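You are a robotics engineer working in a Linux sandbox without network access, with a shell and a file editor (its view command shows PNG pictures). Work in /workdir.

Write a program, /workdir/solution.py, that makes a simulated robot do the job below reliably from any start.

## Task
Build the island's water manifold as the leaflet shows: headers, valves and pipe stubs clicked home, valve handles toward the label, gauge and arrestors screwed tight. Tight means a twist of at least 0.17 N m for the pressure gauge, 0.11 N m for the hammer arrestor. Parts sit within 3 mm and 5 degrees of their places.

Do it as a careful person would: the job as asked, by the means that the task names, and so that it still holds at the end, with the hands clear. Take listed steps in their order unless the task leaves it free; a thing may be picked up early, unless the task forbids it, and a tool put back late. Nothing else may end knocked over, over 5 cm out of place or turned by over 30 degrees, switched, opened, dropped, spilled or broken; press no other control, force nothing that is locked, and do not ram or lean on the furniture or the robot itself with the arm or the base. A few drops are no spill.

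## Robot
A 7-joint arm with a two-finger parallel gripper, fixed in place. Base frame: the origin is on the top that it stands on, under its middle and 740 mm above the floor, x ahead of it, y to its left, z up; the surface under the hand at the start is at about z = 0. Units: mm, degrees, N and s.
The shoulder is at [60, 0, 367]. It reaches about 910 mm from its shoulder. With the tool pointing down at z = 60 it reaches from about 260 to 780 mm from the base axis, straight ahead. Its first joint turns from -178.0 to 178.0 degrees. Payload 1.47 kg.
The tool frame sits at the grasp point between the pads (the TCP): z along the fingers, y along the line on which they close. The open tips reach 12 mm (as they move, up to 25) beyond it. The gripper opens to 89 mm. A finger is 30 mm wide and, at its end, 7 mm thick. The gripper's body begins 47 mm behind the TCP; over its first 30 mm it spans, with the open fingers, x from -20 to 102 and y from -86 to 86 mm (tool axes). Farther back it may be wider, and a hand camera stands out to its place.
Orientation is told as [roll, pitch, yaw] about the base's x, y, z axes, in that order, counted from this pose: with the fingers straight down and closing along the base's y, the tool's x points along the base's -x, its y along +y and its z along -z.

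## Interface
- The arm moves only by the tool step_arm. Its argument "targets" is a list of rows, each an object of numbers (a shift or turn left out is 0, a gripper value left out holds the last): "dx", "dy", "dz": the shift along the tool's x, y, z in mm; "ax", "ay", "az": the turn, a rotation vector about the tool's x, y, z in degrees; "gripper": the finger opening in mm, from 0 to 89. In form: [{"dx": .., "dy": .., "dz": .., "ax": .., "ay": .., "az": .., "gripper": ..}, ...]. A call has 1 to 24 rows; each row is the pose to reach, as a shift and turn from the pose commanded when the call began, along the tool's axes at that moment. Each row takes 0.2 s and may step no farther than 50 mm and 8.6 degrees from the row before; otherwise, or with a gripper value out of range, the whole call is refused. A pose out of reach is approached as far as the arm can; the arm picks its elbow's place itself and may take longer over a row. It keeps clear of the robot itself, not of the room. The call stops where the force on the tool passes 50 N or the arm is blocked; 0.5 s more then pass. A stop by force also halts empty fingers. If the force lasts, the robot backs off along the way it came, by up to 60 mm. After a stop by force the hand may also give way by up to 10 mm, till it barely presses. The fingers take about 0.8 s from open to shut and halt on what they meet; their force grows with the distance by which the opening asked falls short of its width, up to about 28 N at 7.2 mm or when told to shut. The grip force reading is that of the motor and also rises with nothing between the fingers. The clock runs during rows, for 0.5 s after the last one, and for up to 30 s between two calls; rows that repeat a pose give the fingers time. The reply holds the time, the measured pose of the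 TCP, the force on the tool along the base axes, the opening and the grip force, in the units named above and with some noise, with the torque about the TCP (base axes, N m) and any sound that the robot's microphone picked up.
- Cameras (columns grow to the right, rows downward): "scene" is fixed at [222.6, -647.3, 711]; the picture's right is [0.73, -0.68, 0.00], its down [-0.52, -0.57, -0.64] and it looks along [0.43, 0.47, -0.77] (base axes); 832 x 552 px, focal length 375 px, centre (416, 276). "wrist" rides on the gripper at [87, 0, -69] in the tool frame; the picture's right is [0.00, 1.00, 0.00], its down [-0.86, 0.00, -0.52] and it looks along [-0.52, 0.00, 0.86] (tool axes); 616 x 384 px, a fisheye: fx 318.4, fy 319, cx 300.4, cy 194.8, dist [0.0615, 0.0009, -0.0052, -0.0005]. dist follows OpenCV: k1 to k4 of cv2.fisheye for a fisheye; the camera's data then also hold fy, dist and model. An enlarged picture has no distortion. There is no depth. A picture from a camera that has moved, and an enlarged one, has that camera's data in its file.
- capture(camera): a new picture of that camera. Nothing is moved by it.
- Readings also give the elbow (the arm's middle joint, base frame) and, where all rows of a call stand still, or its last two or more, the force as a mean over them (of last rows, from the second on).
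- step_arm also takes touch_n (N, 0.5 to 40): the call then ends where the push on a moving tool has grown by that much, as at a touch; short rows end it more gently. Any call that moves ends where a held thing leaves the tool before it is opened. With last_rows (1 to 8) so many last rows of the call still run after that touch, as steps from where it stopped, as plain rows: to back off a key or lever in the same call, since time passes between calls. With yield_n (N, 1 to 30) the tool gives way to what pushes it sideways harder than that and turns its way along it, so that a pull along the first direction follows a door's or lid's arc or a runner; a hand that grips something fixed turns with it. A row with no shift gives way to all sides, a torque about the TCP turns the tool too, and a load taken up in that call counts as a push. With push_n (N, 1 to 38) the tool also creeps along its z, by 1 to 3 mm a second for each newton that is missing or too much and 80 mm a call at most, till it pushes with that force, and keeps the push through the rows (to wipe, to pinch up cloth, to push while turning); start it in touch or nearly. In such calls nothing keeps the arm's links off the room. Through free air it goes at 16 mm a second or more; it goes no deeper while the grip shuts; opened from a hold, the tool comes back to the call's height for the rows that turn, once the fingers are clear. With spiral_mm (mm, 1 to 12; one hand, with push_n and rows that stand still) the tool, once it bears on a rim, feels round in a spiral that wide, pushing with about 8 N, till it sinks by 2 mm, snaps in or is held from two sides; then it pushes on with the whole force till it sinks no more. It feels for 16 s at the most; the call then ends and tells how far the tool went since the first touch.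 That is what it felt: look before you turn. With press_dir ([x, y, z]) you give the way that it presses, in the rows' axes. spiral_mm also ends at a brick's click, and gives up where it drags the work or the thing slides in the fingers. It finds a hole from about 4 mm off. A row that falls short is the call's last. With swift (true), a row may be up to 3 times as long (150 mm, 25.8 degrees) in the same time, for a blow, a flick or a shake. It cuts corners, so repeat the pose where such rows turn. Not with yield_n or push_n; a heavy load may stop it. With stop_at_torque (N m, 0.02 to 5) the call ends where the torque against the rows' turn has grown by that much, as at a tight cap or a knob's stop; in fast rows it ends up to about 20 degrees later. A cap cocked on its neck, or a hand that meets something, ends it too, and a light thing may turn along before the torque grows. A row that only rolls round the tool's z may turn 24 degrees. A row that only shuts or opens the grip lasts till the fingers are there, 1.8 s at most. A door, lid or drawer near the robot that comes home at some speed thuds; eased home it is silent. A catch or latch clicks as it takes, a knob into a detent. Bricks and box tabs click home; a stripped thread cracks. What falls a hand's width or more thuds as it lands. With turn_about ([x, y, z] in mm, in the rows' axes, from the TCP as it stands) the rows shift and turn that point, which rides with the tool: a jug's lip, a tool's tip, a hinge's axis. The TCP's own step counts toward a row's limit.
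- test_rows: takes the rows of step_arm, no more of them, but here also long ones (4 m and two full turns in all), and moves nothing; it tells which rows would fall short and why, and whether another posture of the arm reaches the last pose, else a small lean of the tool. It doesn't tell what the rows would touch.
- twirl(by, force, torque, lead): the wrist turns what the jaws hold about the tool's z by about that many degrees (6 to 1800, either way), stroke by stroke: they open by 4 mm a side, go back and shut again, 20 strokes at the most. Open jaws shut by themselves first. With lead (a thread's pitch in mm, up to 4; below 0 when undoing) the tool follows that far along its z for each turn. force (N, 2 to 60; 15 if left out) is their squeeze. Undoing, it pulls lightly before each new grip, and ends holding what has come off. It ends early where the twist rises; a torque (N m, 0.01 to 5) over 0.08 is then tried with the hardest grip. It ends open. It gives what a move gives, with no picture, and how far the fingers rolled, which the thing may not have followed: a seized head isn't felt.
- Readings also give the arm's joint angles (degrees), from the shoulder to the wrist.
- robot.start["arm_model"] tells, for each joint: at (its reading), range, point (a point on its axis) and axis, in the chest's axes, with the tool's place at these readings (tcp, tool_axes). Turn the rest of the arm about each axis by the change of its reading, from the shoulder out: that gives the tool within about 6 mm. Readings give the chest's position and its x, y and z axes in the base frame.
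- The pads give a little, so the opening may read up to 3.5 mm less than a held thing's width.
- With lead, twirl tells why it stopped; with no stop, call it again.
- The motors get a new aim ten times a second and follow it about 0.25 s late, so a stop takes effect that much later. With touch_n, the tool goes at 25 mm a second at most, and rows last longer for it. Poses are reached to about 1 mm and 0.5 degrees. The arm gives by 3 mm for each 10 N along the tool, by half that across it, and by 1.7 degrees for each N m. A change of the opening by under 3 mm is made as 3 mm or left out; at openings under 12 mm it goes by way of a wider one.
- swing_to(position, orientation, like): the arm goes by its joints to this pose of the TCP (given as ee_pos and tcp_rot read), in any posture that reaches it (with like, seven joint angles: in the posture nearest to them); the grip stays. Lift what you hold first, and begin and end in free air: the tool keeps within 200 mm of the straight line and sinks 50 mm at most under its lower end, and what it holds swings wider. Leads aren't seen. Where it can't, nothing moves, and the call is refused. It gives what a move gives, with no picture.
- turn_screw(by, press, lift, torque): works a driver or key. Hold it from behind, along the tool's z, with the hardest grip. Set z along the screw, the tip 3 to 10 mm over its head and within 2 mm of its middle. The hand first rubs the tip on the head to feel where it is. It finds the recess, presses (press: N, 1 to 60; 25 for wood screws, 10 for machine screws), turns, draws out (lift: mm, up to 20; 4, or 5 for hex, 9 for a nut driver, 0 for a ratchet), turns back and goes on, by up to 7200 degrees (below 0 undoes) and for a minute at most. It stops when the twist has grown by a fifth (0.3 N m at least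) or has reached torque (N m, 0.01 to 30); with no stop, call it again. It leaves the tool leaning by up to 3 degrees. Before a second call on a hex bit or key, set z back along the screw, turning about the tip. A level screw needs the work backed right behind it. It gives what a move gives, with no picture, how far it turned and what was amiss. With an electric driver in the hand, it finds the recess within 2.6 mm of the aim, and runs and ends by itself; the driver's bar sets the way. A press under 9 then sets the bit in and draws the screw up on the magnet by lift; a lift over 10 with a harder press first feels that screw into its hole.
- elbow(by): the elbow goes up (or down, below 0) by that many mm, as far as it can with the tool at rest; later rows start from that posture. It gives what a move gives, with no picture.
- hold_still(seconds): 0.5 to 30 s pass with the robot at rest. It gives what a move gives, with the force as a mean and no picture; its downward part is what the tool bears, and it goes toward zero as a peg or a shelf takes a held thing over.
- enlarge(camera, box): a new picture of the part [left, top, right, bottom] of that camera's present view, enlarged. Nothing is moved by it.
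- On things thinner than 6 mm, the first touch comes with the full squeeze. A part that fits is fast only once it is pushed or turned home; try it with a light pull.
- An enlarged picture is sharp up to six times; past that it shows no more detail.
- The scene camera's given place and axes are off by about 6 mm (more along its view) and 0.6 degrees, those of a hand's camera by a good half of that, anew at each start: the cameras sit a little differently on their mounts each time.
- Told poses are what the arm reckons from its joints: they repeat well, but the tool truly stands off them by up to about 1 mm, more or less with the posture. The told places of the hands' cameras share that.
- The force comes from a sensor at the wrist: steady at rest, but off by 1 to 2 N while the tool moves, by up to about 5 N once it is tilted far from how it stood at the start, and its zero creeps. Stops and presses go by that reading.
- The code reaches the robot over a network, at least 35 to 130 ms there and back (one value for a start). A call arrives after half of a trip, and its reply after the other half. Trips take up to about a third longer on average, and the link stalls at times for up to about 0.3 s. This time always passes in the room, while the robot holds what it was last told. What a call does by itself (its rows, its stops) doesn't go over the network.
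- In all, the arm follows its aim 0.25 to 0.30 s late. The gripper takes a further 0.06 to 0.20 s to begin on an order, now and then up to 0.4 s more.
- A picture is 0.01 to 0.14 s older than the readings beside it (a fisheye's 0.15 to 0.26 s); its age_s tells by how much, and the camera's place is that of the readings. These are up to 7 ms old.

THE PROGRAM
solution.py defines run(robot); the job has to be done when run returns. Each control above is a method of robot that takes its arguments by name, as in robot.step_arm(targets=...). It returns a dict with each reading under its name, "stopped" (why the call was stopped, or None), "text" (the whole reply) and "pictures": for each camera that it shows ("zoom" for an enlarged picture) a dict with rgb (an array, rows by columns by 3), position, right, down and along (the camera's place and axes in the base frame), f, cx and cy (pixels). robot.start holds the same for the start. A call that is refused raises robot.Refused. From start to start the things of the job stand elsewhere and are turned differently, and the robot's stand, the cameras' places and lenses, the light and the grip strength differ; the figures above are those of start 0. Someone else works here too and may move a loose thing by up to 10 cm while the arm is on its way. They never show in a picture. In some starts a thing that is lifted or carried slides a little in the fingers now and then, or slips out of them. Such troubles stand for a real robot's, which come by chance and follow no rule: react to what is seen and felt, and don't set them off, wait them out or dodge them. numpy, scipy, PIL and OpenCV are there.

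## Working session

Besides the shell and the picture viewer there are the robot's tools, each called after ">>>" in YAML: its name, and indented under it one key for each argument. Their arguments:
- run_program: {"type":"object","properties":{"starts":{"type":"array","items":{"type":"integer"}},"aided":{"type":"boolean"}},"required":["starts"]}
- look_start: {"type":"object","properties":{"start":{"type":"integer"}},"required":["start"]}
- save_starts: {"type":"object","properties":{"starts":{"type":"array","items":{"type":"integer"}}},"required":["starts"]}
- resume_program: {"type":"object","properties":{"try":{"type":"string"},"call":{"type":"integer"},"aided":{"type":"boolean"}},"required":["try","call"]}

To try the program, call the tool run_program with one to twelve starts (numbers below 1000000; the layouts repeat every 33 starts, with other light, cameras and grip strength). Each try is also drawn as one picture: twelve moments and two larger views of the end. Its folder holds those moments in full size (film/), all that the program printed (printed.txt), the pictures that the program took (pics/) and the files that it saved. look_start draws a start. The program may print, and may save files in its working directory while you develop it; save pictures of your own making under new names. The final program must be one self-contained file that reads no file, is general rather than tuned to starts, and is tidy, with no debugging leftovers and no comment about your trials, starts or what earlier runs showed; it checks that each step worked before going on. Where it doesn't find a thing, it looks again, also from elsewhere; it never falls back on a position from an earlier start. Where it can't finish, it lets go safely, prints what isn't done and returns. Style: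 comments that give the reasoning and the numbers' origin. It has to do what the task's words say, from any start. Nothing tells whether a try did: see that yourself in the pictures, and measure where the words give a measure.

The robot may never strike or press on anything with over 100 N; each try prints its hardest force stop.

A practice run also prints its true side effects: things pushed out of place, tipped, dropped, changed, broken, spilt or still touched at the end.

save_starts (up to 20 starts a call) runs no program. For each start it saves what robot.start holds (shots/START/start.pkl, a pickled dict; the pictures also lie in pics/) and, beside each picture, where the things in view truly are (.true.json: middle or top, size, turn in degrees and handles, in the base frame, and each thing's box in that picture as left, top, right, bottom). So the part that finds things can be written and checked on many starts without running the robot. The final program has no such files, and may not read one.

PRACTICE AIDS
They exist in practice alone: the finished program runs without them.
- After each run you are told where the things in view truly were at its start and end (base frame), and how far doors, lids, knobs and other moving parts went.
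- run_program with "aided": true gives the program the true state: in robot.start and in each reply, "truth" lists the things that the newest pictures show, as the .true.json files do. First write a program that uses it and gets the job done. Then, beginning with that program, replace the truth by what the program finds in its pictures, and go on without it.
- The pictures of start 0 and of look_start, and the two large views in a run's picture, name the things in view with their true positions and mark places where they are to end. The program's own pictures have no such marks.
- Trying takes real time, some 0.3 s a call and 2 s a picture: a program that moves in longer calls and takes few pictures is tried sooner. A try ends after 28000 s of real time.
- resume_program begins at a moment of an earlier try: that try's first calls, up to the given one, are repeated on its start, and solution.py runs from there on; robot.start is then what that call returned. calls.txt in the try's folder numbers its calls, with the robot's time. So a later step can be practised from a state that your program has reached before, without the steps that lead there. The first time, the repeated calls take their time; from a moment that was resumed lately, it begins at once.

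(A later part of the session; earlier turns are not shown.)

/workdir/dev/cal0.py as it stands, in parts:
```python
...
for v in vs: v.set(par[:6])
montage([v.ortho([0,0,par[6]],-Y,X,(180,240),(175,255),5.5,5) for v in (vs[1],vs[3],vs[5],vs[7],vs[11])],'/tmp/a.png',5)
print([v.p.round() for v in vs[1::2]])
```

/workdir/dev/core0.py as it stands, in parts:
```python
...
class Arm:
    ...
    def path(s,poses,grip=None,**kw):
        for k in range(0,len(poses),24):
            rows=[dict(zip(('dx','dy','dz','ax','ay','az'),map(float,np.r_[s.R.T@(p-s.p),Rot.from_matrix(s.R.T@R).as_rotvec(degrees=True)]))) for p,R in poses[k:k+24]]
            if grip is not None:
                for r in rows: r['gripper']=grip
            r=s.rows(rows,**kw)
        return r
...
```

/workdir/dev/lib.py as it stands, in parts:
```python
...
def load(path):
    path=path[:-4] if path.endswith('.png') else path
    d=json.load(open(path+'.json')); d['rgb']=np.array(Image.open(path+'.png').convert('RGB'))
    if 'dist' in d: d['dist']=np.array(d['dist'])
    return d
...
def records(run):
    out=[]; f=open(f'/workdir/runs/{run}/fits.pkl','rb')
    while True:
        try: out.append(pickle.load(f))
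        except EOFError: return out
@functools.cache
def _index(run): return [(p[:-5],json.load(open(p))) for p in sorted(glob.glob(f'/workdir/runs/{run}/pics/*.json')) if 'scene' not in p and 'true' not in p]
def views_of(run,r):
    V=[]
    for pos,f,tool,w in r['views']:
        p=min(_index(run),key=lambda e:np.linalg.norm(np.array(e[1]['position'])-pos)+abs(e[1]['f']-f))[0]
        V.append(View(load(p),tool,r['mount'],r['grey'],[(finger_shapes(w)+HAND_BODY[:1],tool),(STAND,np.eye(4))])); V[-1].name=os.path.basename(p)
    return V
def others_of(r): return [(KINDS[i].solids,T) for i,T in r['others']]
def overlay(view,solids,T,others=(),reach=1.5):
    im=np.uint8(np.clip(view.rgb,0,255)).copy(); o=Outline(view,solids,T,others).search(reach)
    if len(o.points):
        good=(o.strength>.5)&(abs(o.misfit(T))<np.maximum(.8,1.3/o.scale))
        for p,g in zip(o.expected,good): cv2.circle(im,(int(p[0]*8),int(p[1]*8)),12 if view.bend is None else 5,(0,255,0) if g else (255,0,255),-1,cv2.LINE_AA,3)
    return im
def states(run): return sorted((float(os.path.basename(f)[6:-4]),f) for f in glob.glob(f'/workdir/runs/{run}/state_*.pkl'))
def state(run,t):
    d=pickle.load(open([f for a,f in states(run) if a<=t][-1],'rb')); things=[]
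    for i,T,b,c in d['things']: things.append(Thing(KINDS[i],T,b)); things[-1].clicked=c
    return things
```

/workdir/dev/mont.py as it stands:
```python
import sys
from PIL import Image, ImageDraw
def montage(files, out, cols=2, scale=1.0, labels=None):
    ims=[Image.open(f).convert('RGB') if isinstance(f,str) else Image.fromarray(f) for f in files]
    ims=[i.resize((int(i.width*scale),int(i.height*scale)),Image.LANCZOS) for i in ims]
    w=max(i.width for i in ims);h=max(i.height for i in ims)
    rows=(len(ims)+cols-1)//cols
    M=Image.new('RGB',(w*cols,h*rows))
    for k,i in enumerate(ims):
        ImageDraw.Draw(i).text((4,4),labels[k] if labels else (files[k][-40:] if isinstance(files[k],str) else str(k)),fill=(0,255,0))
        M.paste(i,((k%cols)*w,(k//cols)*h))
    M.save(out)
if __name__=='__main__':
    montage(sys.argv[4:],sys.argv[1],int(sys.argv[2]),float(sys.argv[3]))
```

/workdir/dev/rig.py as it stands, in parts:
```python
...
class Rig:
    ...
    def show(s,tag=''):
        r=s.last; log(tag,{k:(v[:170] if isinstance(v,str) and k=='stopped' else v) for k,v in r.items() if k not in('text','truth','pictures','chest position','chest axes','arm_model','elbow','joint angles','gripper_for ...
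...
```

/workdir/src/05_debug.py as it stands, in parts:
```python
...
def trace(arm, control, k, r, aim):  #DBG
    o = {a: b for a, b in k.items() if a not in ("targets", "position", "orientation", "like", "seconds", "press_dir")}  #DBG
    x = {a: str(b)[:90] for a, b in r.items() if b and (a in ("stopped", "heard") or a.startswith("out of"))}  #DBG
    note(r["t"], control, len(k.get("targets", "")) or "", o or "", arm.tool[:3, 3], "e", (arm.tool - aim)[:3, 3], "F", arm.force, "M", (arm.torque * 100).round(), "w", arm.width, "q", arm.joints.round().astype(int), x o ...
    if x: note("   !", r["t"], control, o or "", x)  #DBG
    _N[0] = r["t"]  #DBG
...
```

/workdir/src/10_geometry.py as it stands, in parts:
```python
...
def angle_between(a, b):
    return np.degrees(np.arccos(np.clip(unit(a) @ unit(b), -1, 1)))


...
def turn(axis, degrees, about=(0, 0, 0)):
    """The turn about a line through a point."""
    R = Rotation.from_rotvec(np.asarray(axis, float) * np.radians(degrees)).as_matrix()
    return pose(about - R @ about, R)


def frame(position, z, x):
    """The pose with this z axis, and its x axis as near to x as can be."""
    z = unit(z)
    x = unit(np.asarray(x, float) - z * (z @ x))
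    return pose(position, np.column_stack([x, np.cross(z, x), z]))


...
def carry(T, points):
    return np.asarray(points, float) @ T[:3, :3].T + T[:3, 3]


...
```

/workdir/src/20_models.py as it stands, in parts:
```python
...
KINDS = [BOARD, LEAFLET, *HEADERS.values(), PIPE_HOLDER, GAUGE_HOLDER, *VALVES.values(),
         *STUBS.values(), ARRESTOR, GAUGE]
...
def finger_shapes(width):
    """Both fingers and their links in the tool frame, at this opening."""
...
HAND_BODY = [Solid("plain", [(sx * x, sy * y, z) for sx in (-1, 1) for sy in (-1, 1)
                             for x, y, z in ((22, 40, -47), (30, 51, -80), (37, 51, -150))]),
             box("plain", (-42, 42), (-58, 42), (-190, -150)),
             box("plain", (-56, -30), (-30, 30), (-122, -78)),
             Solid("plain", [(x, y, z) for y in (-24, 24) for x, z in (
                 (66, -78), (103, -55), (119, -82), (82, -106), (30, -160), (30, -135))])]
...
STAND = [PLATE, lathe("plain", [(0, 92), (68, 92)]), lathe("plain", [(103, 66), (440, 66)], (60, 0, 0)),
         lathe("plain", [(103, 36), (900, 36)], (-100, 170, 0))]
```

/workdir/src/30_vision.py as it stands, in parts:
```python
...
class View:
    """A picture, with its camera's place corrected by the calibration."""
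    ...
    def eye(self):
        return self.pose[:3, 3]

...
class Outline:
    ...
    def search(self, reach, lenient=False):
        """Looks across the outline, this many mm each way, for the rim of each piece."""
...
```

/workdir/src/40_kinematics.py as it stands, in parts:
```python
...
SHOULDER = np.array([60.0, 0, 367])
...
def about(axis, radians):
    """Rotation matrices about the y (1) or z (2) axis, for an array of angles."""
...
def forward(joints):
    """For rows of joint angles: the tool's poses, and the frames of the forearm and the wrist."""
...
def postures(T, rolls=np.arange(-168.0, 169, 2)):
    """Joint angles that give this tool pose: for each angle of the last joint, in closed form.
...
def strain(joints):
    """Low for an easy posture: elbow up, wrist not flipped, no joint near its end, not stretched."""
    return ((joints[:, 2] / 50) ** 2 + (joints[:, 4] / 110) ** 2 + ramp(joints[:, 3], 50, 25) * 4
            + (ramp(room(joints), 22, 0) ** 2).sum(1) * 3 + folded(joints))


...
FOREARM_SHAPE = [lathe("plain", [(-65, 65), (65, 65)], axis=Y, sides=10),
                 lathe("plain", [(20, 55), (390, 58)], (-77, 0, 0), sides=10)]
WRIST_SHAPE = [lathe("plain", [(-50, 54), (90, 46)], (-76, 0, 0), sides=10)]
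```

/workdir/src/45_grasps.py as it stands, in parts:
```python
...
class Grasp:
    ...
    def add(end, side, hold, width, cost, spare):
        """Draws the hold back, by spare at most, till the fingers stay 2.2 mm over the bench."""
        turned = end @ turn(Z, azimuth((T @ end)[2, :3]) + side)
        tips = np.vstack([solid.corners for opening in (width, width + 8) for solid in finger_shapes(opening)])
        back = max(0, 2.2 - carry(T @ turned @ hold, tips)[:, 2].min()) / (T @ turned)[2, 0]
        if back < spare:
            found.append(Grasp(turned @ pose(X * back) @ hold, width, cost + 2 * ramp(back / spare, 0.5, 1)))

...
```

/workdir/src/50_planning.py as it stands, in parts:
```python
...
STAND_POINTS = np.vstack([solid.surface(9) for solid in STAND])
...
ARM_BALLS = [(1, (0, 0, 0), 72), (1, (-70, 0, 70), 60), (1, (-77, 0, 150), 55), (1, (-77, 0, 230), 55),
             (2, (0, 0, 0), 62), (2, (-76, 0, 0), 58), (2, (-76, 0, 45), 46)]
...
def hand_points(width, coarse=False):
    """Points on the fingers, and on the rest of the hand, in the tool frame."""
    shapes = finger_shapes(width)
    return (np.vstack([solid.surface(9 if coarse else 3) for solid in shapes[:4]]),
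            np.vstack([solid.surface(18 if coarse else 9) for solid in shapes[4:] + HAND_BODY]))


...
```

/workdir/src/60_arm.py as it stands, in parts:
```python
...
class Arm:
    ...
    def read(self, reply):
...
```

>>> run_program:
  starts: [7,2,1,3]
  aided: true

```text
start 7: the program ran to its end; ended at 1750 s after 1126 calls; force stops 0; side effects: none; picture: runs/032_start7/film.png
truly, at the start (base frame, mm): cold header middle [140.0, 290.0, 31.0], turned 47.0 degrees; hot header middle [80.0, 354.0, 20.0], turned -136.0 degrees; hammer arrestor middle [16.0, 487.0, 13.0], turned -7.0 degrees; hammer arrestor middle [83.0, 544.0, 13.0], turned -151.0 degrees; pressure gauge middle [259.0, 284.0, 26.0], turned 120.0 degrees; blue valve middle [462.0, 105.0, 13.0], turned 23.0 degrees; blue valve middle [398.0, -285.0, 13.0], turned -63.0 degrees; blue valve middle [574.0, 39.0, 13.0], turned -57.0 degrees; red valve middle [664.0, -32.0, 13.0], turned -40.0 degrees; red valve middle [279.0, -104.0, 15.0], turned 51.0 degrees; blue pipe stub middle [632.0, -236.0, 48.0], turned -32.0 degrees; blue pipe stub middle [685.0, -151.0, 48.0], turned -32.0 degrees; blue pipe stub middle [738.0, -66.0, 48.0], turned -32.0 degrees; red pipe stub middle [658.0, -193.0, 48.0], turned -32.0 degrees; red pipe stub middle [711.0, -108.0, 48.0], turned -32.0 degrees; manifold leaflet middle [527.0, 292.0, 133.0], turned -45.0 degrees
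truly, at the end (base frame, mm): cold header middle [261.0, 43.0, 52.0], turned -45.0 degrees; hot header middle [357.0, 88.0, 52.0], turned -44.0 degrees; hammer arrestor middle [228.0, 76.0, 109.0], turned 98.0 degrees; hammer arrestor middle [298.0, 147.0, 109.0], turned 40.0 degrees; pressure gauge middle [178.0, 126.0, 86.0], turned 73.0 degrees; blue valve middle [263.0, 30.0, 93.0], turned -44.0 degrees; blue valve middle [348.0, -55.0, 93.0], turned -45.0 degrees; blue valve middle [305.0, -12.0, 93.0], turned -52.0 degrees; red valve middle [376.0, 58.0, 93.0], turned -44.0 degrees; red valve middle [421.0, 15.0, 93.0], turned -28.0 degrees; blue pipe stub middle [311.0, -7.0, 143.0], turned -113.0 degrees; blue pipe stub middle [353.0, -49.0, 143.0], turned 12.0 degrees; blue pipe stub middle [268.0, 35.0, 143.0], turned 140.0 degrees; red pipe stub middle [425.0, 22.0, 143.0], turned 33.0 degrees; red pipe stub middle [382.0, 64.0, 143.0], turned -16.0 degrees; manifold leaflet middle [527.0, 292.0, 133.0], turned -45.0 degrees
truly, parts that move: battery charger battery release key turns from 0 (shut) to 12 (open) degrees: -0 at the start, -0 to -0 on the way, -0 at the end
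not done: []

start 2: the program ran to its end; ended at 1548 s after 1019 calls; force stops 0; side effects: none; picture: runs/032_start2/film.png
truly, at the start (base frame, mm): cold header middle [258.0, 241.0, 31.0], turned 0.0 degrees; hot header middle [201.0, 374.0, 31.0], turned 14.0 degrees; hammer arrestor middle [404.0, 282.0, 13.0], turned -141.0 degrees; hammer arrestor middle [469.0, 514.0, 13.0], turned -95.0 degrees; pressure gauge middle [250.0, 549.0, 26.0], turned 127.0 degrees; blue valve middle [417.0, -168.0, 13.0], turned 42.0 degrees; blue valve middle [55.0, -231.0, 13.0], turned -93.0 degrees; blue valve middle [250.0, -210.0, 13.0], turned -168.0 degrees; red valve middle [94.0, -323.0, 13.0], turned 120.0 degrees; red valve middle [423.0, -53.0, 13.0], turned 1.0 degrees; blue pipe stub middle [244.0, -367.0, 48.0], turned -95.0 degrees; blue pipe stub middle [343.0, -376.0, 48.0], turned -95.0 degrees; blue pipe stub middle [443.0, -385.0, 48.0], turned -95.0 degrees; red pipe stub middle [294.0, -371.0, 48.0], turned -95.0 degrees; red pipe stub middle [393.0, -381.0, 48.0], turned -95.0 degrees; manifold leaflet middle [576.0, 22.0, 133.0], turned -90.0 degrees
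truly, at the end (base frame, mm): cold header middle [215.0, 46.0, 52.0], turned -90.0 degrees; hot header middle [315.0, 10.0, 52.0], turned -90.0 degrees; hammer arrestor middle [215.0, 93.0, 109.0], turned 5.0 degrees; hammer arrestor middle [315.0, 93.0, 109.0], turned 100.0 degrees; pressure gauge middle [215.0, 163.0, 86.0], turned -27.0 degrees; blue valve middle [207.0, -85.0, 93.0], turned -90.0 degrees; blue valve middle [207.0, 35.0, 93.0], turned -89.0 degrees; blue valve middle [207.0, -24.0, 93.0], turned -98.0 degrees; red valve middle [307.0, -25.0, 93.0], turned -90.0 degrees; red valve middle [307.0, -85.0, 93.0], turned -90.0 degrees; blue pipe stub middle [214.0, -85.0, 143.0], turned -21.0 degrees; blue pipe stub middle [215.0, -25.0, 143.0], turned -7.0 degrees; blue pipe stub middle [214.0, 35.0, 143.0], turned -125.0 degrees; red pipe stub middle [314.0, -85.0, 143.0], turned -103.0 degrees; red pipe stub middle [314.0, -24.0, 143.0], turned -137.0 degrees; manifold leaflet middle [576.0, 22.0, 133.0], turned -90.0 degrees
not done: []

start 1: the program ran to its end; ended at 1181 s after 772 calls; force stops 1, the hardest at 50 N; side effects: none; picture: runs/032_start1/film.png
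truly, at the start (base frame, mm): cold header middle [264.0, 206.0, 31.0], turned 5.0 degrees; hot header middle [281.0, 291.0, 31.0], turned -5.0 degrees; hammer arrestor middle [425.0, 334.0, 13.0], turned -109.0 degrees; hammer arrestor middle [396.0, 95.0, 13.0], turned 77.0 degrees; pressure gauge middle [315.0, 505.0, 26.0], turned -64.0 degrees; blue valve middle [136.0, -546.0, 13.0], turned -15.0 degrees; blue valve middle [350.0, -398.0, 13.0], turned -126.0 degrees; blue valve middle [86.0, -259.0, 13.0], turned 20.0 degrees; red valve middle [419.0, -90.0, 13.0], turned 31.0 degrees; red valve middle [460.0, -393.0, 13.0], turned -175.0 degrees; blue pipe stub middle [220.0, -475.0, 48.0], turned -90.0 degrees; blue pipe stub middle [320.0, -475.0, 48.0], turned -90.0 degrees; blue pipe stub middle [420.0, -475.0, 48.0], turned -90.0 degrees; red pipe stub middle [270.0, -475.0, 48.0], turned -90.0 degrees; red pipe stub middle [370.0, -475.0, 48.0], turned -90.0 degrees; manifold leaflet middle [577.0, -112.0, 133.0], turned -90.0 degrees
truly, at the end (base frame, mm): cold header middle [215.0, -54.0, 53.0], turned -90.0 degrees; hot header middle [315.0, -90.0, 52.0], turned -90.0 degrees; hammer arrestor middle [315.0, -7.0, 109.0], turned -50.0 degrees; hammer arrestor middle [396.0, 95.0, 13.0], turned 77.0 degrees; pressure gauge middle [315.0, 505.0, 26.0], turned -64.0 degrees; blue valve middle [136.0, -546.0, 13.0], turned -15.0 degrees; blue valve middle [350.0, -398.0, 13.0], turned -126.0 degrees; blue valve middle [86.0, -259.0, 13.0], turned 20.0 degrees; red valve middle [307.0, -125.0, 93.0], turned -87.0 degrees; red valve middle [307.0, -185.0, 93.0], turned -89.0 degrees; blue pipe stub middle [220.0, -475.0, 48.0], turned -90.0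 degrees; blue pipe stub middle [320.0, -475.0, 48.0], turned -90.0 degrees; blue pipe stub middle [420.0, -475.0, 48.0], turned -90.0 degrees; red pipe stub middle [315.0, -125.0, 143.0], turned -144.0 degrees; red pipe stub middle [315.0, -185.0, 143.0], turned -105.0 degrees; manifold leaflet middle [577.0, -112.0, 133.0], turned -90.0 degrees
not done: ['blue header', 'gauge', 'arrestor', 'blue valve', 'blue valve', 'blue valve', 'blue stub', 'blue stub', 'blue stub']

start 3: the program ran to its end; ended at 1533 s after 964 calls; force stops 0; side effects: none; picture: runs/032_start3/film.png
truly, at the start (base frame, mm): cold header middle [292.0, 40.0, 31.0], turned -5.0 degrees; hot header middle [294.0, 130.0, 31.0], turned 7.0 degrees; hammer arrestor middle [451.0, 80.0, 12.0], turned -178.0 degrees; hammer arrestor middle [153.0, 270.0, 13.0], turned 146.0 degrees; pressure gauge middle [411.0, 277.0, 26.0], turned -62.0 degrees; blue valve middle [85.0, -573.0, 13.0], turned -40.0 degrees; blue valve middle [103.0, -473.0, 13.0], turned 141.0 degrees; blue valve middle [407.0, -719.0, 13.0], turned -94.0 degrees; red valve middle [493.0, -538.0, 13.0], turned 18.0 degrees; red valve middle [336.0, -460.0, 13.0], turned -152.0 degrees; blue pipe stub middle [220.0, -625.0, 48.0], turned -90.0 degrees; blue pipe stub middle [320.0, -625.0, 48.0], turned -90.0 degrees; blue pipe stub middle [420.0, -625.0, 48.0], turned -90.0 degrees; red pipe stub middle [270.0, -625.0, 48.0], turned -90.0 degrees; red pipe stub middle [370.0, -625.0, 48.0], turned -90.0 degrees; pipe holder middle [320.0, -625.0, 15.0], turned -90.0 degrees
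truly, at the end (base frame, mm): cold header middle [215.0, -204.0, 52.0], turned -90.0 degrees; hot header middle [314.0, -232.0, 58.0], turned -90.0 degrees; hammer arrestor middle [215.0, -157.0, 109.0], turned -43.0 degrees; hammer arrestor middle [153.0, 270.0, 13.0], turned 146.0 degrees; pressure gauge middle [215.0, -87.0, 86.0], turned -83.0 degrees; blue valve middle [207.0, -275.0, 93.0], turned -91.0 degrees; blue valve middle [207.0, -214.0, 93.0], turned -98.0 degrees; blue valve middle [208.0, -335.0, 93.0], turned -91.0 degrees; red valve middle [336.0, -460.0, 13.0], turned -152.0 degrees; blue pipe stub middle [215.0, -334.0, 143.0], turned -34.0 degrees; blue pipe stub middle [215.0, -215.0, 143.0], turned 135.0 degrees; blue pipe stub middle [215.0, -275.0, 143.0], turned -93.0 degrees; red pipe stub middle [270.0, -625.0, 48.0], turned -90.0 degrees; red pipe stub middle [370.0, -625.0, 48.0], turned -90.0 degrees; manifold leaflet middle [529.0, -237.0, 133.0], turned -96.0 degrees; pipe holder middle [320.0, -625.0, 15.0], turned -90.0 degrees
truly, parts that move: battery charger battery release key turns from 0 (shut) to 12 (open) degrees: -0 at the start, -0 to -0 on the way, -0 at the end
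not done: ['red header', 'arrestor', 'red valve', 'red valve', 'red stub', 'red stub']
```

```bash
cd /workdir && for r in 7 2 1 3; do echo == $r; dev/lg 032_start$r | grep -e SETBACK -e '^scene' -e END -e spin -e lost -e CRASH | cut -c1-110 | awk '/spin/{printf "%s ",$2;next}{print}' | uniq | head -22; done; dev/lg 032_start1 | grep -v -e 'push \[' | sed -n '/plan blue header/,$p' | head -40 | cut -c1-150
```

```text
== 7
scene 0.97 [ 2.   3.7 -4.7] [-0.1  4.4  0. ]
-0.00 2.32 1.17 -1.93 1.08 SETBACK red valve the arm did not get where it was sent t 1171.80
1.82 SETBACK red stub the red stub does not find its way in t 1665.40
END t 1749.80 cpu 170.65 MB 525
== 2
scene 0.82 [-2.  -0.8  6. ] [ 1.7 -1.2  1.4]
0.23 -0.82 0.38 -0.60 2.42 5.27 0.67 END t 1547.90 cpu 155.83 MB 520
== 1
scene 0.91 [-6.9  3.7  6.8] [-1.8  3.3  3.3]
SETBACK red header the red header does not come free t 122.90
lost sight of red header [280.7 291.8  45.4]
SETBACK blue header the hand was held up on its way t 276.60
SETBACK blue header the blue header does not click home t 338.20
SETBACK blue header the blue header does not click home t 398.00
SETBACK blue header the blue header does not click home t 450.30
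SETBACK blue header the blue header does not click home t 504.10
SETBACK blue header the blue header does not click home t 556.80
SETBACK blue header the blue header does not click home t 608.50
SETBACK blue header the blue header does not click home t 668.40
1.92 -9.71 -2.28 0.51 END t 1181.20 cpu 147.36 MB 492
== 3
scene 0.98 [-2.1  3.5 -5.2] [-0.4 -0.5  4.7]
lost sight of red header [ 317.1 -239.9   42.1]
SETBACK red header the red header has not stayed in its seat t 329.20
lost sight of red header [ 315.5 -228.8   39. ]
SETBACK red header the red header is no longer where it was t 347.00
lost sight of red header [ 315.7 -228.8   39. ]
SETBACK red header the red header is no longer where it was t 367.90
lost sight of red header [ 315.5 -228.8   39. ]
SETBACK red header the red header is no longer where it was t 389.90
lost sight of red header [ 315.5 -228.7   39. ]
SETBACK red header the red header is no longer where it was t 411.20
lost sight of red header [ 315.2 -228.6   39. ]
SETBACK red header the red header is no longer where it was t 433.40
lost sight of red header [ 315.5 -228.8   39. ]
SETBACK red header the red header is no longer where it was t 454.30
lost sight of red header [ 315.4 -228.6   39. ]
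SETBACK red header the red header is no longer where it was t 475.80
-1.62 -1.10 -0.81 lost sight of red stub [ 270.1 -633.7   48. ]
SETBACK blue stub something is no longer where it was t 1213.20
SETBACK blue stub the blue stub does not find its way in t 1455.70
END t 1533.40 cpu 172.18 MB 517
plan blue header [261.9 207.1  21. ] 2.40 t 201.80
  pick blue header [262.2 206.9  21. ] alone d=[ 0.9 -0.3  0. ] r=[ 0.   0.1 -0.1] both d=[ 0.3 -0.2 -0. ] r=[ 0. -0.  0.]
  gripped 28.10 of 28.40 aim [-0.4 -0.5 -0.4] F [-0.3  0.3  0.8] tilt 20.02 open 34
  hold blue header still 299.76 0.81 d=[-0.9 -0.1 -0.2] r=[-0.1 -0.2  0.1]
  insert blue header of 21 F [0.7 0.1 0. ] d=[ 0.1 -0.  12.9] r=[-0.1 -0.1  0.1] tilt 20.08
  pushed d=[-0.1  1.1  1.3] r=[-0.3 -0.8  0.2] 0
   refused [-69.3 -30.2  37.  166.5 -87.7 -15.4  67.1] [-105.8  -40.8   60.3  164.8 -131.9  -49.7   61.5] it found no way ther
   ! 274.40 step_arm {'touch_n': 6} {'out of reach, approached as far as the arm can': 'row 7 (row 7: joint 2, 4 at its end (1 is at the shoulder); sh
   ! 275.40 step_arm {'touch_n': 6} {'out of reach, approached as far as the arm can': 'row 2 (row 2: joint 2, 4 at its end (1 is at the shoulder); sh
   ! 276.60 step_arm {'touch_n': 6} {'out of reach, approached as far as the arm can': 'row 3 (row 3: joint 2, 4 at its end (1 is at the shoulder); sh
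SETBACK blue header the hand was held up on its way t 276.60
   refused [-103.8  -33.8   59.6  134.9 -133.4  -64.7   62.7] [-105.8  -40.8   60.3  164.8 -131.9  -49.7   61.5] it found no way ther
   ! 304.60 step_arm {'touch_n': 4} {'out of reach, approached as far as the arm can': "row 12 (row 12: the arm would meet the robot's body; short by 
  touch d=[ 0.2 -0.4 13.9] r=[ 0.  -0.1 -0.1] [-0.2 -0.2  0.2] tilt 0.00 w 0.00
   ! 305.80 step_arm  {'out of reach, approached as far as the arm can': "row 3 (row 3: the arm would meet the robot's body; short by 3.0 mm and 0.0 d
   ! 307.00 step_arm  {'out of reach, approached as far as the arm can': "row 3 (row 3: the arm would meet the robot's body; short by 3.0 mm and 0.0 d
   ! 308.10 step_arm  {'out of reach, approached as far as the arm can': "row 3 (row 3: the arm would meet the robot's body; short by 3.0 mm and 0.0 d
   ! 309.30 step_arm  {'out of reach, approached as far as the arm can': "row 3 (row 3: the arm would meet the robot's body; short by 3.0 mm and 0.0 d
   ! 310.50 step_arm  {'out of reach, approached as far as the arm can': "row 3 (row 3: the arm would meet the robot's body; short by 3.0 mm and 0.0 d
   ! 311.70 step_arm  {'out of reach, approached as far as the arm can': "row 3 (row 3: the arm would meet the robot's body; short by 3.0 mm and 0.0 d
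   ! 312.90 step_arm  {'out of reach, approached as far as the arm can': "row 3 (row 3: the arm would meet the robot's body; short by 3.0 mm and 0.0 d
   ! 314.00 step_arm  {'out of reach, approached as far as the arm can': "row 3 (row 3: the arm would meet the robot's body; short by 3.0 mm and 0.0 d
   ! 315.20 step_arm  {'out of reach, approached as far as the arm can': "row 3 (row 3: the arm would meet the robot's body; short by 3.0 mm and 0.0 d
   ! 316.40 step_arm  {'out of reach, approached as far as the arm can': "row 3 (row 3: the arm would meet the robot's body; short by 3.0 mm and 0.0 d
   ! 317.60 step_arm  {'out of reach, approached as far as the arm can': "row 3 (row 3: the arm would meet the robot's body; short by 3.0 mm and 0.0 d
   ! 318.70 step_arm  {'out of reach, approached as far as the arm can': "row 3 (row 3: the arm would meet the robot's body; short by 3.0 mm and 0.0 d
   ! 319.90 step_arm  {'out of reach, approached as far as the arm can': "row 3 (row 3: the arm would meet the robot's body; short by 3.0 mm and 0.0 d
   ! 321.10 step_arm  {'out of reach, approached as far as the arm can': "row 3 (row 3: the arm would meet the robot's body; short by 3.0 mm and 0.0 d
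   ! 322.20 step_arm  {'stopped': "stopped in row 3: the arm was blocked (arm near the robot's body); the commanded pose is n"}
  rocked 1.50 d=[ 0.2 -0.4 13.9] r=[ 0.  -0.1 -0.1] [-0.2 -0.2  0.2]
  pressed d=[ 0.2 -0.4 13.9] r=[ 0.  -0.1 -0.1] [-0.2 -0.2  0.2] 0
   ! 322.90 step_arm  {'stopped': "stopped in row 1: the arm was blocked (arm near the robot's body); the commanded pose is n"}
  measure blue header 1 0.78 d=[ 0.5 -0.   1.6] r=[-0.1  0.3  0.1]
  measure blue header 2 0.83 d=[0.1 0.5 1.1] r=[ 0.  -0.2  0.1]
SETBACK blue header the blue header does not click home t 338.20
   refused [ -67.1  -33.6   41.7  163.7 -105.3  -18.2   80.1] [-105.8  -40.8   60.3  164.8 -131.9  -49.7   61.5] it found no way ther
   ! 358.10 step_arm {'touch_n': 4} {'out of reach, approached as far as the arm can': "row 12 (row 12: the arm would meet the robot's body; short by 
  touch d=[-0.  -0.2 13.1] r=[ 0.1 -0.1  0. ] [ 0.   0.1 -0.1] tilt 0.00 w 0.00
   ! 359.20 step_arm  {'out of reach, approached as far as the arm can': "row 3 (row 3: the arm would meet the robot's body; short by 3.0 mm and 0.0 d
   ! 360.40 step_arm  {'out of reach, approached as far as the arm can': "row 3 (row 3: the arm would meet the robot's body; short by 3.0 mm and 0.0 d
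```

```bash
cd /workdir && export OMP_NUM_THREADS=1 OPENBLAS_NUM_THREADS=1; cat > /tmp/t.py <<'E'
from lib import *
import re
rows=[]
for f in sorted(glob.glob('/workdir/runs/03[012]*/trace.txt')):
    for l in open(f):
        m=re.search(r' q \[([^\]]*)\]',l)
        if m: rows.append((np.array(list(map(float,m.group(1).split()))),"robot's body" in l or 'itself' in l,'out of' in l,f[14:25],l.split()[0]))
Q=np.array([r[0] for r in rows]); fr=forward(Q); bad=np.array([r[1] for r in rows])
tree=cKDTree(STAND_POINTS)
C=np.stack([fr[k,:,:3,:3]@c+fr[k,:,:3,3] for k,c,_ in ARM_BALLS],1); G=tree.query(C)[0]-np.array([r for _,_,r in ARM_BALLS])
hb=hand_points(30,True)[1]; H=tree.query(hb@fr[0,:,:3,:3].transpose(0,2,1)+fr[0,:,None,:3,3])[0].min(1)
seen=set()
for i in np.argsort(np.minimum(G.min(1),H)):
    k=tuple((Q[i,:6]/12).round())+(bad[i],)
    if k in seen: continue
    seen.add(k)
    if len(seen)<12 or bad[i]: print(rows[i][3:],bad[i],Q[i].astype(int),G[i].round().astype(int),H[i].round(),fr[0,i,:3,3].round())
for z in (107,147,200):
  T=frame((215,-65,z),-Z,X)
  for roll in (0,90,180,270):
    P=postures(T@turn(Z,roll)); 
    if len(P): o=np.argsort(strain(P))[0]; print(z,roll,len(P),P[o].round(),strain(P)[o].round(1))
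E
dev/py /tmp/t.py; grep -h 'out of' runs/032_start1/trace.txt | head -1 | cut -c1-300
```

```text
('032_start3/', '1323.20') False [-56 -40   2 160   2  60 -85] [-16  87 122  84  84 156 155] 132.0 [ 216. -212.  274.]
('032_start1/', '272.40') False [ 18 -90 -62 181 -62  89 -11] [159 120  60   6  -7  43  56] 30.0 [216. -63. 179.]
('032_start1/', '270.40') False [ 18 -89 -62 181 -62  89 -11] [158 119  59   6  -7  44  56] 30.0 [213. -64. 177.]
('032_start2/', '515.10') False [ -58  -41   67  164 -127  -49  112] [  0 109  86  64  90  55  67] 57.0 [213.  91. 166.]
('032_start2/', '544.00') False [ -58  -41   67  164 -126  -49  111] [  0 109  86  64  90  55  68] 59.0 [216.  94. 166.]
('032_start2/', '496.00') False [ -60  -45   69  164 -124  -52  109] [  0 108  87  65  90  58  70] 60.0 [215.  93. 165.]
('032_start1/', '274.40') False [  23 -116  -86  181  -86  116   -6] [ 71 111  62  18   3  47  59] 33.0 [217. -69. 150.]
('032_start1/', '276.60') False [  22 -114  -91  181  -90  115   -7] [ 76 110  60  17   5  50  61] 35.0 [215. -67. 138.]
('032_start3/', '1305.10') False [-57 -35   4 164   3  51 -86] [  6 113 107  63  69 147 155] 134.0 [ 219. -213.  235.]
('031_start5/', '532.10') False [ 63  18  -7 160 -65  26 127] [126 131 108 105 103 100  72] 6.0 [224. 158.  36.]
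('031_start5/', '1945.80') False [-40 -34   0 152   0  82   1] [  7 112 142 113 125 180 166] 114.0 [ 217. -132.  289.]
('032_start1/', '654.70') True [ -94   -1   68  160 -176  -21  121] [148 134  98  87 115  43  55] 29.0 [211. -66. 120.]
('032_start1/', '587.70') True [ -98   -2   72  160 -174  -21  119] [148 134  98  86 115  44  55] 30.0 [213. -65. 121.]
('032_start7/', '1171.80') True [-98  -3  58 168  59  27  35] [149 121  74  54  73 126 134] 61.0 [ 259. -133.   93.]
107 0 133 [  79.  -25.  -83.  168.  120.  -29. -126.] 4.4
107 90 122 [ 79. -25. -83. 168. 120. -29. -36.] 4.4
107 180 144 [ 79. -25. -83. 168. 120. -29.  54.] 4.4
107 270 144 [ 79. -25. -83. 168. 120. -29. 144.] 4.4
147 0 65 [ -91.  -15.   57.  161. -154.  -30.  122.] 3.3
147 90 65 [ -91.  -15.   57.  161. -154.  -30. -148.] 3.3
147 180 76 [ -91.  -15.   57.  161. -154.  -30.  -58.] 3.3
147 270 76 [ -91.  -15.   57.  161. -154.  -30.   32.] 3.3
200 0 53 [ -81.  -26.   43.  159. -154.  -44.  120.] 2.7
200 90 55 [ -81.  -26.   43.  159. -154.  -44. -150.] 2.7
200 180 64 [ -81.  -26.   43.  159. -154.  -44.  -60.] 2.7
200 270 64 [ -81.  -26.   43.  159. -154.  -44.   30.] 2.7
2.50 elbow  {'by': 300} [486.2  13.9 359.9] e [-0.4  0.3 -0.1] F [0.  0.3 0.2] M [-4.  1.  0.] w 88.90 q [-121   16  128  121  -14   69 -167] {'out of reach, approached as far as the arm can': 'row 1'}
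```

```bash
cd /workdir && export OMP_NUM_THREADS=1 OPENBLAS_NUM_THREADS=1; cat > /tmp/t.py <<'E'
from lib import *
import re
rows=[]
for f in sorted(glob.glob('/workdir/runs/03[012]*/trace.txt')):
    for l in open(f):
        m=re.search(r' q \[([^\]]*)\]',l)
        if m: rows.append((np.array(list(map(float,m.group(1).split()))),"robot's body" in l or 'itself' in l,f[14:25],l.split()[0]))
rows.append((np.array([-146.7,36.2,75.2,171,-50.1,19,109.1]),True,'refused',''))
rows.append((np.array([-142.7,12,70.9,145,-45.9,46.4,106]),False,'before',''))
Q=np.array([r[0] for r in rows]); fr=forward(Q); bad=np.array([r[1] for r in rows])
pts=[(1,(-77,0,150)),(1,(-77,0,230)),(1,(-77,0,290)),(2,(0,0,0)),(2,(-76,0,0)),(2,(-76,0,60))]
C=np.stack([fr[k,:,:3,:3]@c+fr[k,:,:3,3] for k,c in pts],1)-SHOULDER
R=about(2,np.radians(Q[:,0])); L=np.einsum('nij,nki->nkj',R,C)
for side in (1,-1):
  D=np.linalg.norm(L-np.array([0,side*80,0]),axis=2); seen=set(); print('side',side)
  for i in np.argsort(D.min(1)):
    k=tuple((Q[i,:6]/10).round())+(bad[i],)
    if k in seen: continue
    seen.add(k)
    if len(seen)<9 or bad[i]: print(rows[i][2:],bad[i],Q[i].astype(int),D[i].round().astype(int),L[i,3].round())
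E
dev/py /tmp/t.py; grep -B3 -A1 '^1171.80' runs/032_start7/trace.txt | cut -c1-260
```

```text
side 1
('031_start5/', '465.80') False [ -65  -23   48  164 -151  -36  151] [209 169 160 171 102  92] [142. 165.  44.]
('032_start1/', '420.90') True [ -97   -2   72  160 -174  -21  120] [206 166 157 168  92 110] [ 75. 231.   0.]
('032_start1/', '490.50') False [ -97   -2   71  160 -173  -21  118] [206 166 158 169  93 110] [ 79. 229.   0.]
('032_start1/', '379.50') False [ -94   -2   70  160 -175  -20  121] [207 167 158 170  94 112] [ 83. 228.   1.]
('032_start2/', '1196.00') False [-118  -16   74  162 -144  -27  132] [200 156 146 157  94 107] [ 64. 223.   9.]
('032_start1/', '369.80') True [ -94   -2   69  160 -175  -21  120] [207 168 159 170  95 111] [ 87. 226.   1.]
('032_start3/', '634.90') False [-120  -13   80  161 -149  -25   20] [201 158 148 159  95 110] [ 41. 234.   4.]
('032_start2/', '1198.00') False [-118  -17   76  162 -143  -28  134] [199 156 145 156  95 107] [ 56. 225.   8.]
('refused', '') True [-146   36   75  171  -50   19  109] [175 119 100 112 166 187] [ 18. 177. -54.]
('032_start7/', '1171.80') True [-98  -3  58 168  59  27  35] [191 143 130 141 207 216] [107. 169. -20.]
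side -1
('032_start1/', '276.60') False [  22 -114  -91  181  -90  115   -7] [149  77  44  67 131 136] [  47. -124.   19.]
('032_start1/', '275.40') False [  22 -115  -87  181  -86  115   -6] [149  77  45  67 129 130] [  43. -124.   27.]
('032_start1/', '272.40') False [ 18 -90 -62 181 -62  89 -11] [157  91  66  83 143 130] [  51. -109.   58.]
('032_start1/', '279.60') False [  30 -101  -61  176  -61  103   -4] [169 109  89 102 145 121] [  28. -134.   81.]
('032_start7/', '453.80') False [138 -16 -77 163 142 -26   8] [196 151 140 150  91 107] [  52. -221.    3.]
('032_start7/', '481.90') False [139 -52 -67 167 121 -58 -78] [189 140 126 137 103  91] [  68. -189.   49.]
('032_start7/', '423.60') False [138 -14 -78 162 146 -25   2] [199 155 144 155  92 108] [  49. -227.    3.]
('032_start7/', '398.20') False [ 142  -27  -77  166  126  -33 -124] [188 138 124 135  93 109] [  52. -205.    3.]
('032_start1/', '654.70') True [ -94   -1   68  160 -176  -21  121] [309 298 303 318 243 250] [ 91. 225.  -1.]
('032_start1/', '524.30') True [ -96   -2   71  160 -174  -21  118] [310 299 304 319 245 252] [ 79. 229.   0.]
('refused', '') True [-146   36   75  171  -50   19  109] [279 255 253 263 322 330] [ 18. 177. -54.]
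('032_start7/', '1171.80') True [-98  -3  58 168  59  27  35] [282 261 261 272 313 324] [107. 169. -20.]
1166.70 swing_to   [ 122.3 -354.8  149.6] e [-0.2 -0.2 -0.1] F [-0.2  1.  -0.4] M [-14.   0.   5.] w 88.80 q [-142   12   71  145  -46   46  106] 
1167.80 swing_to   [ 197.7 -238.7   88.3] e [0.6 0.4 0.2] F [0.7 0.2 0.1] M [-4. 11.  1.] w 88.80 q [-146   26   74  158  -51   34  110] 
1168.80 swing_to   [ 238.5 -173.3   84.1] e [-0.1  0.5 -0.5] F [ 0.9  0.1 -0.4] M [-1. 12.  3.] w 88.80 q [-145   28   74  165  -46   24  107] 
1171.80 step_arm 3  [ 263.5 -131.6   92.8] e [-12.1 -23.   -4.5] F [ 0.9  0.4 -0.4] M [-4. 12.  2.] w 88.80 q [-98  -3  58 168  59  27  35] {'stopped': "stopped in row 3: the arm was blocked (arm near the robot's body); the commanded pose is n"}
1175.20 step_arm 12 {'touch_n': 15} [ 264.4 -132.3  163.2] e [-0.2  0.3  0.4] F [ 0.9 -0.2 -0.9] M [6. 9. 4.] w 88.80 q [-91 -32  49 168  56  56  41] 
```

```bash
cd /workdir && export OMP_NUM_THREADS=1 OPENBLAS_NUM_THREADS=1; python3 - <<'E'
s=open('dev/lib.py').read()
i=s.index('@functools.cache\ndef _index'); j=s.index('def others_of')
s=s[:i]+'''@functools.cache
def _index(run): return [(p[:-5],json.load(open(p))) for p in sorted(glob.glob(f'/workdir/runs/{run}/pics/*.json')) if 'true' not in p]
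def views_of(run,r):
    V=[]
    for pos,along,f,chk,carrier,(cam,tool,w,q) in r['views']:
        C=[e[0] for e in _index(run) if np.linalg.norm(np.array(e[1]['position'])-pos)<.15 and abs(e[1]['f']-f)<.2 and np.abs(np.array(e[1]['along'])-along).max()<2e-4]
        for p in C:
            d=load(p)
            if int(d['rgb'][::16,::16].sum())==chk: break
        if cam=='wrist': H=[(finger_shapes(w)+HAND_BODY[:1],tool),(STAND,np.eye(4))]
        else:
            _,fa,wr=forward(q)[:,0]; H=[(finger_shapes(w)+HAND_BODY,tool),(FOREARM_SHAPE,fa),(WRIST_SHAPE,wr),(STAND,np.eye(4))]
        V.append(View(d,carrier,*r['cams'][cam],H)); V[-1].name=os.path.basename(p)
    return V
TN={'header':'header','valve':'valve','stub':'stub','arrestor':'arrestor','gauge':'gauge'}
def true_of(r):
    k=KINDS[r['kind']]; C=[t for t in r['truth'] or [] if k.name in t['name']]
    return min(C,key=lambda t:np.linalg.norm(t['centre']-r['T'][:3,3])) if C else None
def box_middle(k,T): return carry(T,(k.corners.min(0)+k.corners.max(0))/2)
'''+s[j:]
open('dev/lib.py','w').write(s)
E
cat > dev/holds.py <<'E'
from lib import *
for run in sys.argv[1:]:
    for r in records(run):
        if r['tag']!='hold': continue
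        k=KINDS[r['kind']]; t=true_of(r); F=r['fitted']
        if t is None: print(run,r['t'],k,'no truth'); continue
        c=np.array(t['centre']); a=box_middle(k,r['T'])-c; b=box_middle(k,F)-c if F is not None else np.full(3,99.)
        tl=lambda T: min(angle_between(T[:3,2],Z),angle_between(T[:3,2],-Z)); tt=min(t['tilt'],180-t['tilt'])
        flag=np.linalg.norm(a)>1.8 or np.linalg.norm(b)>1.8 or tt>2
        if flag or 'ALL' in os.environ: print(run[4:],r['t'],k,'nom',a.round(1),'fit',b.round(1),'tilt true',tt,'fit',None if F is None else tl(F).round(1))
E
dev/py dev/holds.py 032_start{7,2,1,3}; dev/lg 032_start3 | grep -v 'push \[' | sed -n '/plan red header/,/SETBACK/p' | cut -c1-150;  dev/lg 032_start1 | sed -n '/plan red header/,/SETBACK/p' | cut -c1-190
```

```text
start7 232.0 red header nom [ 0.7 -0.6 -0.5] fit [0.9 2.6 0.1] tilt true 14 fit 14.1
start7 277.2 red header nom [ 1.9 -1.9 -0. ] fit [ 2.  -1.  -0.5] tilt true 0 fit 0.6
start7 1102.3 red valve nom [ 0.2 -0.3  1.9] fit [ 1.1 -0.1  0.8] tilt true 0 fit 0.5
start7 1226.5 red valve nom [-1.3 -0.  -0.7] fit [-0.   0.3 -0.9] tilt true 90 fit 89.9
start7 1272.2 red valve nom [-1.5  0.8 -1. ] fit [-0.5  0.8 -0.7] tilt true 1 fit 0.5
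start7 1582.5 red stub nom [1.2 0.6 0.8] fit [1.6 0.9 0.5] tilt true 0 fit 0.3
start7 1640.6 red stub nom [-0.9  2.1 -0. ] fit [ 2.2 -2.6 -1.7] tilt true 1 fit 1.9
start7 1674.3 red stub nom [-3.1 -2.7 -3.9] fit [ 1.8 -0.2  1. ] tilt true 3 fit 2.8
start7 1720.3 red stub nom [-0.1  1.1  0.1] fit [1.8 2.3 0.4] tilt true 2 fit 2.0
start2 130.0 red header nom [-0.6 -1.8 -0.7] fit [-0.  -1.1  0.2] tilt true 0 fit 0.3
start2 837.9 red valve nom [0.3 0.6 1.7] fit [0.1 0.8 1.1] tilt true 1 fit 0.3
start2 1122.8 blue valve nom [-0.1  1.2  2.1] fit [0.1 1.4 1.8] tilt true 1 fit 0.2
start2 1269.2 blue stub nom [ 1.2  0.2 -2.1] fit [ 0.9  0.1 -1.4] tilt true 0 fit 0.1
start2 1413.8 blue stub nom [-1.3  2.  -0.3] fit [-1.1  2.2 -0.3] tilt true 1 fit 0.3
start1 957.7 red valve nom [ 1.2 -1.8 -0.5] fit [ 0.9 -2.1 -0.1] tilt true 1 fit 0.2
start3 148.2 blue header nom [0.3 0.4 0.6] fit [1.5 2.  0.9] tilt true 9 fit 8.8
start3 247.8 red header nom [-0.  -3.5  0.2] fit [ 1.5 -4.1 -1. ] tilt true 0 fit 2.3
start3 928.5 blue valve nom [ 1.5 -0.3  1.4] fit [ 1.8 -0.2  0.6] tilt true 1 fit 0.5
start3 1042.9 blue stub nom [-1.  -1.8 -0.3] fit [-0.6 -1.9  0. ] tilt true 1 fit 0.4
start3 1093.3 blue valve nom [0.6 0.3 1.1] fit [1.  0.3 1.1] tilt true 90 fit 89.9
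start3 1367.2 blue stub nom [-0.7 -0.8 -0. ] fit [ 1.7  0.9 -0.4] tilt true 1 fit 0.8
start3 1465.7 blue stub nom [-1.5  0.2 -2. ] fit [ 0.7  0.4 -1. ] tilt true 3 fit 2.3
plan red header [296.1 130.4  21. ] 0.50 t 218.50
  pick red header [296.  130.7  21. ] alone d=[-0.2  0.6 -0. ] r=[ 0.  -0.1  0. ] both d=[-0.1  0.4  0. ] r=[ 0.  -0.1  0. ]
  gripped 28.40 of 28.40 aim [ 0.4 -0.6 -0.3] F [-0.2  0.1  1.2] tilt 0.03 open 34
  hold red header still 265.90 0.65 d=[ 1.5 -1.1 -1.2] r=[-2.4  0.2 -0.2]
  hold red header slid 279.50 0.68 d=[1.8 3.2 0.9] r=[-0.8  0.3 -0.4]
  insert red header of 21 F [ 0.1 -0.   0.2] d=[-0.   0.2 13.4] r=[-0.2 -0.  -0.2] tilt 2.36
  pushed d=[-1.4  3.1  4.5] r=[-0.6 -0.5 -0.2] 0
  touch d=[0.2 0.7 5.8] r=[0.1 0.  0.1] [-0.4 -0.1  0.7] tilt 0.00 w 0.00
  rocked 1.50 d=[-0.1  1.1  5.6] r=[-0.8 -0.7  0.1] [-2.1  2.2 38.7]
  rocked 3 d=[-0.1  1.1  5.6] r=[-0.8 -0.8  0.1] [-1.6  2.4 38.7]
  rocked 4.50 d=[-0.1  1.1  5.6] r=[-0.8 -0.7  0.1] [-1.9  2.1 38.6]
  pressed d=[-0.1  1.1  5.6] r=[-0.8 -0.7  0.1] [-1.9  2.1 38.6] 0
  measure red header 1 0.76 d=[-1.4  7.9  5.4] r=[-0.   0.2  0.1]
  measure red header 2 0.76 d=[-1.6  8.   5.3] r=[-0.  -0.1 -0. ]
lost sight of red header [ 317.1 -239.9   42.1]
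SETBACK red header the red header has not stayed in its seat t 329.20
plan red header [ 315.5 -228.8   39. ] 0.01 t 339.80
lost sight of red header [ 315.5 -228.8   39. ]
SETBACK red header the red header is no longer where it was t 347.00
plan red header [ 315.7 -228.8   39. ] 0.01 t 360.50
lost sight of red header [ 315.7 -228.8   39. ]
SETBACK red header the red header is no longer where it was t 367.90
plan red header [ 315.5 -228.8   39. ] 0.01 t 382.50
lost sight of red header [ 315.5 -228.8   39. ]
SETBACK red header the red header is no longer where it was t 389.90
plan red header [ 315.5 -228.7   39. ] 0.01 t 403.60
lost sight of red header [ 315.5 -228.7   39. ]
SETBACK red header the red header is no longer where it was t 411.20
plan red header [ 315.2 -228.6   39. ] 0.01 t 425.90
lost sight of red header [ 315.2 -228.6   39. ]
SETBACK red header the red header is no longer where it was t 433.40
plan red header [ 315.5 -228.8   39. ] 0.01 t 447.10
lost sight of red header [ 315.5 -228.8   39. ]
SETBACK red header the red header is no longer where it was t 454.30
plan red header [ 315.4 -228.6   39. ] 0.01 t 468.50
lost sight of red header [ 315.4 -228.6   39. ]
SETBACK red header the red header is no longer where it was t 475.80
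plan red header [280.7 291.3  21. ] 0.62 t 100.70
  pick red header [280.6 291.6  21. ] alone d=[-0.1  0.5  0. ] r=[ 0.1 -0.   0. ] both d=[-0.   0.3  0. ] r=[-0. -0.  0.]
  gripped 28.50 of 28.40 aim [-0.3  0.   0.4] F [-0.3 -0.3  0.5] tilt 0.05 open 34
   ! 122.90 step_arm {'touch_n': 20} {'stopped': 'stopped in row 5: the held thing left the tool; the commanded pose is now the measured one'}
SETBACK red header the red header does not come free t 122.90
plan red header [280.5 291.5  21. ] 0.63 t 137.80
  pick red header [280.9 291.9  21. ] alone d=[0.6 0.5 0. ] r=[ 0.   0.  -0.1] both d=[0.4 0.4 0. ] r=[-0.   0.1 -0.1]
  gripped 28.50 of 28.40 aim [-0.1 -0.3  0.4] F [-0.6  0.2  0.8] tilt 0.05 open 34
  hold red header still 339.57 0.89 d=[-0.5 -0.6  0.3] r=[-0.2 -0.4  0. ]
  insert red header of 21 F [ 0.1  0.2 -0.2] d=[-0.2 -0.2 13.2] r=[-0.  -0.3 -0.1] tilt 0.22
  push [ 0.1  0.2 -0.2] over lowest 17.19 [314.6 -95.4]
  push [2.1 0.5 0.9] over lowest 14.49 [314.3 -94.8]
  push [ 4.4  0.9 -1.8] over lowest 11.79 [314.5 -94.5]
  push [ 3.7 -0.5  0.9] over lowest 9.39 [314.3 -93.8]
  push [ 5.4 -0.8  1.1] over lowest 6.69 [314.5 -94. ]
  push [ 2.1  0.1 12.3] over lowest 5.29 [314.3 -94.4]
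   ! 177.20 step_arm  {'heard': 'snap'}
  push [ 3.5  0.3 18.3] over lowest 3.99 [314.9 -94.4]
  pushed d=[ 0.1  0.8 -0. ] r=[-0.2 -0.5  0. ] 1
  measure red header 1 0.81 d=[0.3 0.  0.8] r=[ 0.3  0.2 -0.1]
  measure red header 2 0.82 d=[-0.2  0.5  0.1] r=[ 0.1 -0.3 -0. ]
DONE red header t 194.70 cpu 70.98
plan blue header [261.9 207.1  21. ] 2.40 t 201.80
  pick blue header [262.2 206.9  21. ] alone d=[ 0.9 -0.3  0. ] r=[ 0.   0.1 -0.1] both d=[ 0.3 -0.2 -0. ] r=[ 0. -0.  0.]
  gripped 28.10 of 28.40 aim [-0.4 -0.5 -0.4] F [-0.3  0.3  0.8] tilt 20.02 open 34
  hold blue header still 299.76 0.81 d=[-0.9 -0.1 -0.2] r=[-0.1 -0.2  0.1]
  insert blue header of 21 F [0.7 0.1 0. ] d=[ 0.1 -0.  12.9] r=[-0.1 -0.1  0.1] tilt 20.08
  push [0.7 0.1 0. ] over lowest 16.86 [221.9 -35.9]
  push [3.1 0.3 1.6] over lowest 14.56 [221.8 -36. ]
  push [3.8 0.1 1.3] over lowest 11.86 [221.7 -35.6]
  push [5.5 1.4 2.1] over lowest 9.86 [221.8 -35.7]
  push [5.8 0.1 1.1] over lowest 7.36 [221.6 -35.2]
  push [ 7.3 -0.8  3.5] over lowest 5.66 [221.8 -34.9]
  push [6.6 0.5 9.8] over lowest 5.56 [221.7 -35.1]
  push [ 5.5  0.8 21.8] over lowest 5.26 [221.7 -35. ]
  push [ 4.1 -1.8 24. ] over lowest 5.26 [221.7 -34.9]
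  push [ 4.3 -1.2 24. ] over lowest 5.26 [221.7 -34.8]
  pushed d=[-0.1  1.1  1.3] r=[-0.3 -0.8  0.2] 0
   refused [-69.3 -30.2  37.  166.5 -87.7 -15.4  67.1] [-105.8  -40.8   60.3  164.8 -131.9  -49.7   61.5] it found no way ther
   ! 274.40 step_arm {'touch_n': 6} {'out of reach, approached as far as the arm can': 'row 7 (row 7: joint 2, 4 at its end (1 is at the shoulder); short by 6.0 mm and 0.
   ! 275.40 step_arm {'touch_n': 6} {'out of reach, approached as far as the arm can': 'row 2 (row 2: joint 2, 4 at its end (1 is at the shoulder); short by 6.0 mm and 0.
   ! 276.60 step_arm {'touch_n': 6} {'out of reach, approached as far as the arm can': 'row 3 (row 3: joint 2, 4 at its end (1 is at the shoulder); short by 6.0 mm and 0.
SETBACK blue header the hand was held up on its way t 276.60
```

```bash
cd /workdir && export OMP_NUM_THREADS=1 OPENBLAS_NUM_THREADS=1; cat > dev/show.py <<'E'
from lib import *
# show.py RUN:t ... -> /tmp/a.png, fitted overlays of each view
ims=[]
for a in sys.argv[1:]:
    run,t=a.split(':'); r=min(records(run),key=lambda r:abs(r['t']-float(t))+(0 if r['tag']==os.environ.get('TAG',r['tag']) else 1e4)); k=KINDS[r['kind']]
    for v in views_of(run,r)[:int(os.environ.get('N',2))]:
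        T=r['fitted'] if r['fitted'] is not None and 'NOM' not in os.environ else r['T']
        im=cv2.resize(overlay(v,k.solids,T,others_of(r)),(400,400),interpolation=cv2.INTER_AREA); cv2.putText(im,f"{run} {r['t']}",(3,12),0,.45,(255,255,0)); ims.append(im)
while len(ims)%4: ims.append(0*ims[0])
Image.fromarray(np.vstack([np.hstack(ims[i:i+4]) for i in range(0,len(ims),4)])).save('/tmp/a.png')
E
TAG=hold dev/py dev/show.py 032_start7:1640.6 032_start7:1720.3 032_start3:247.8 032_start3:1367.2 032_start2:1122.8 032_start2:1413.8
```

```text
(no output)
```

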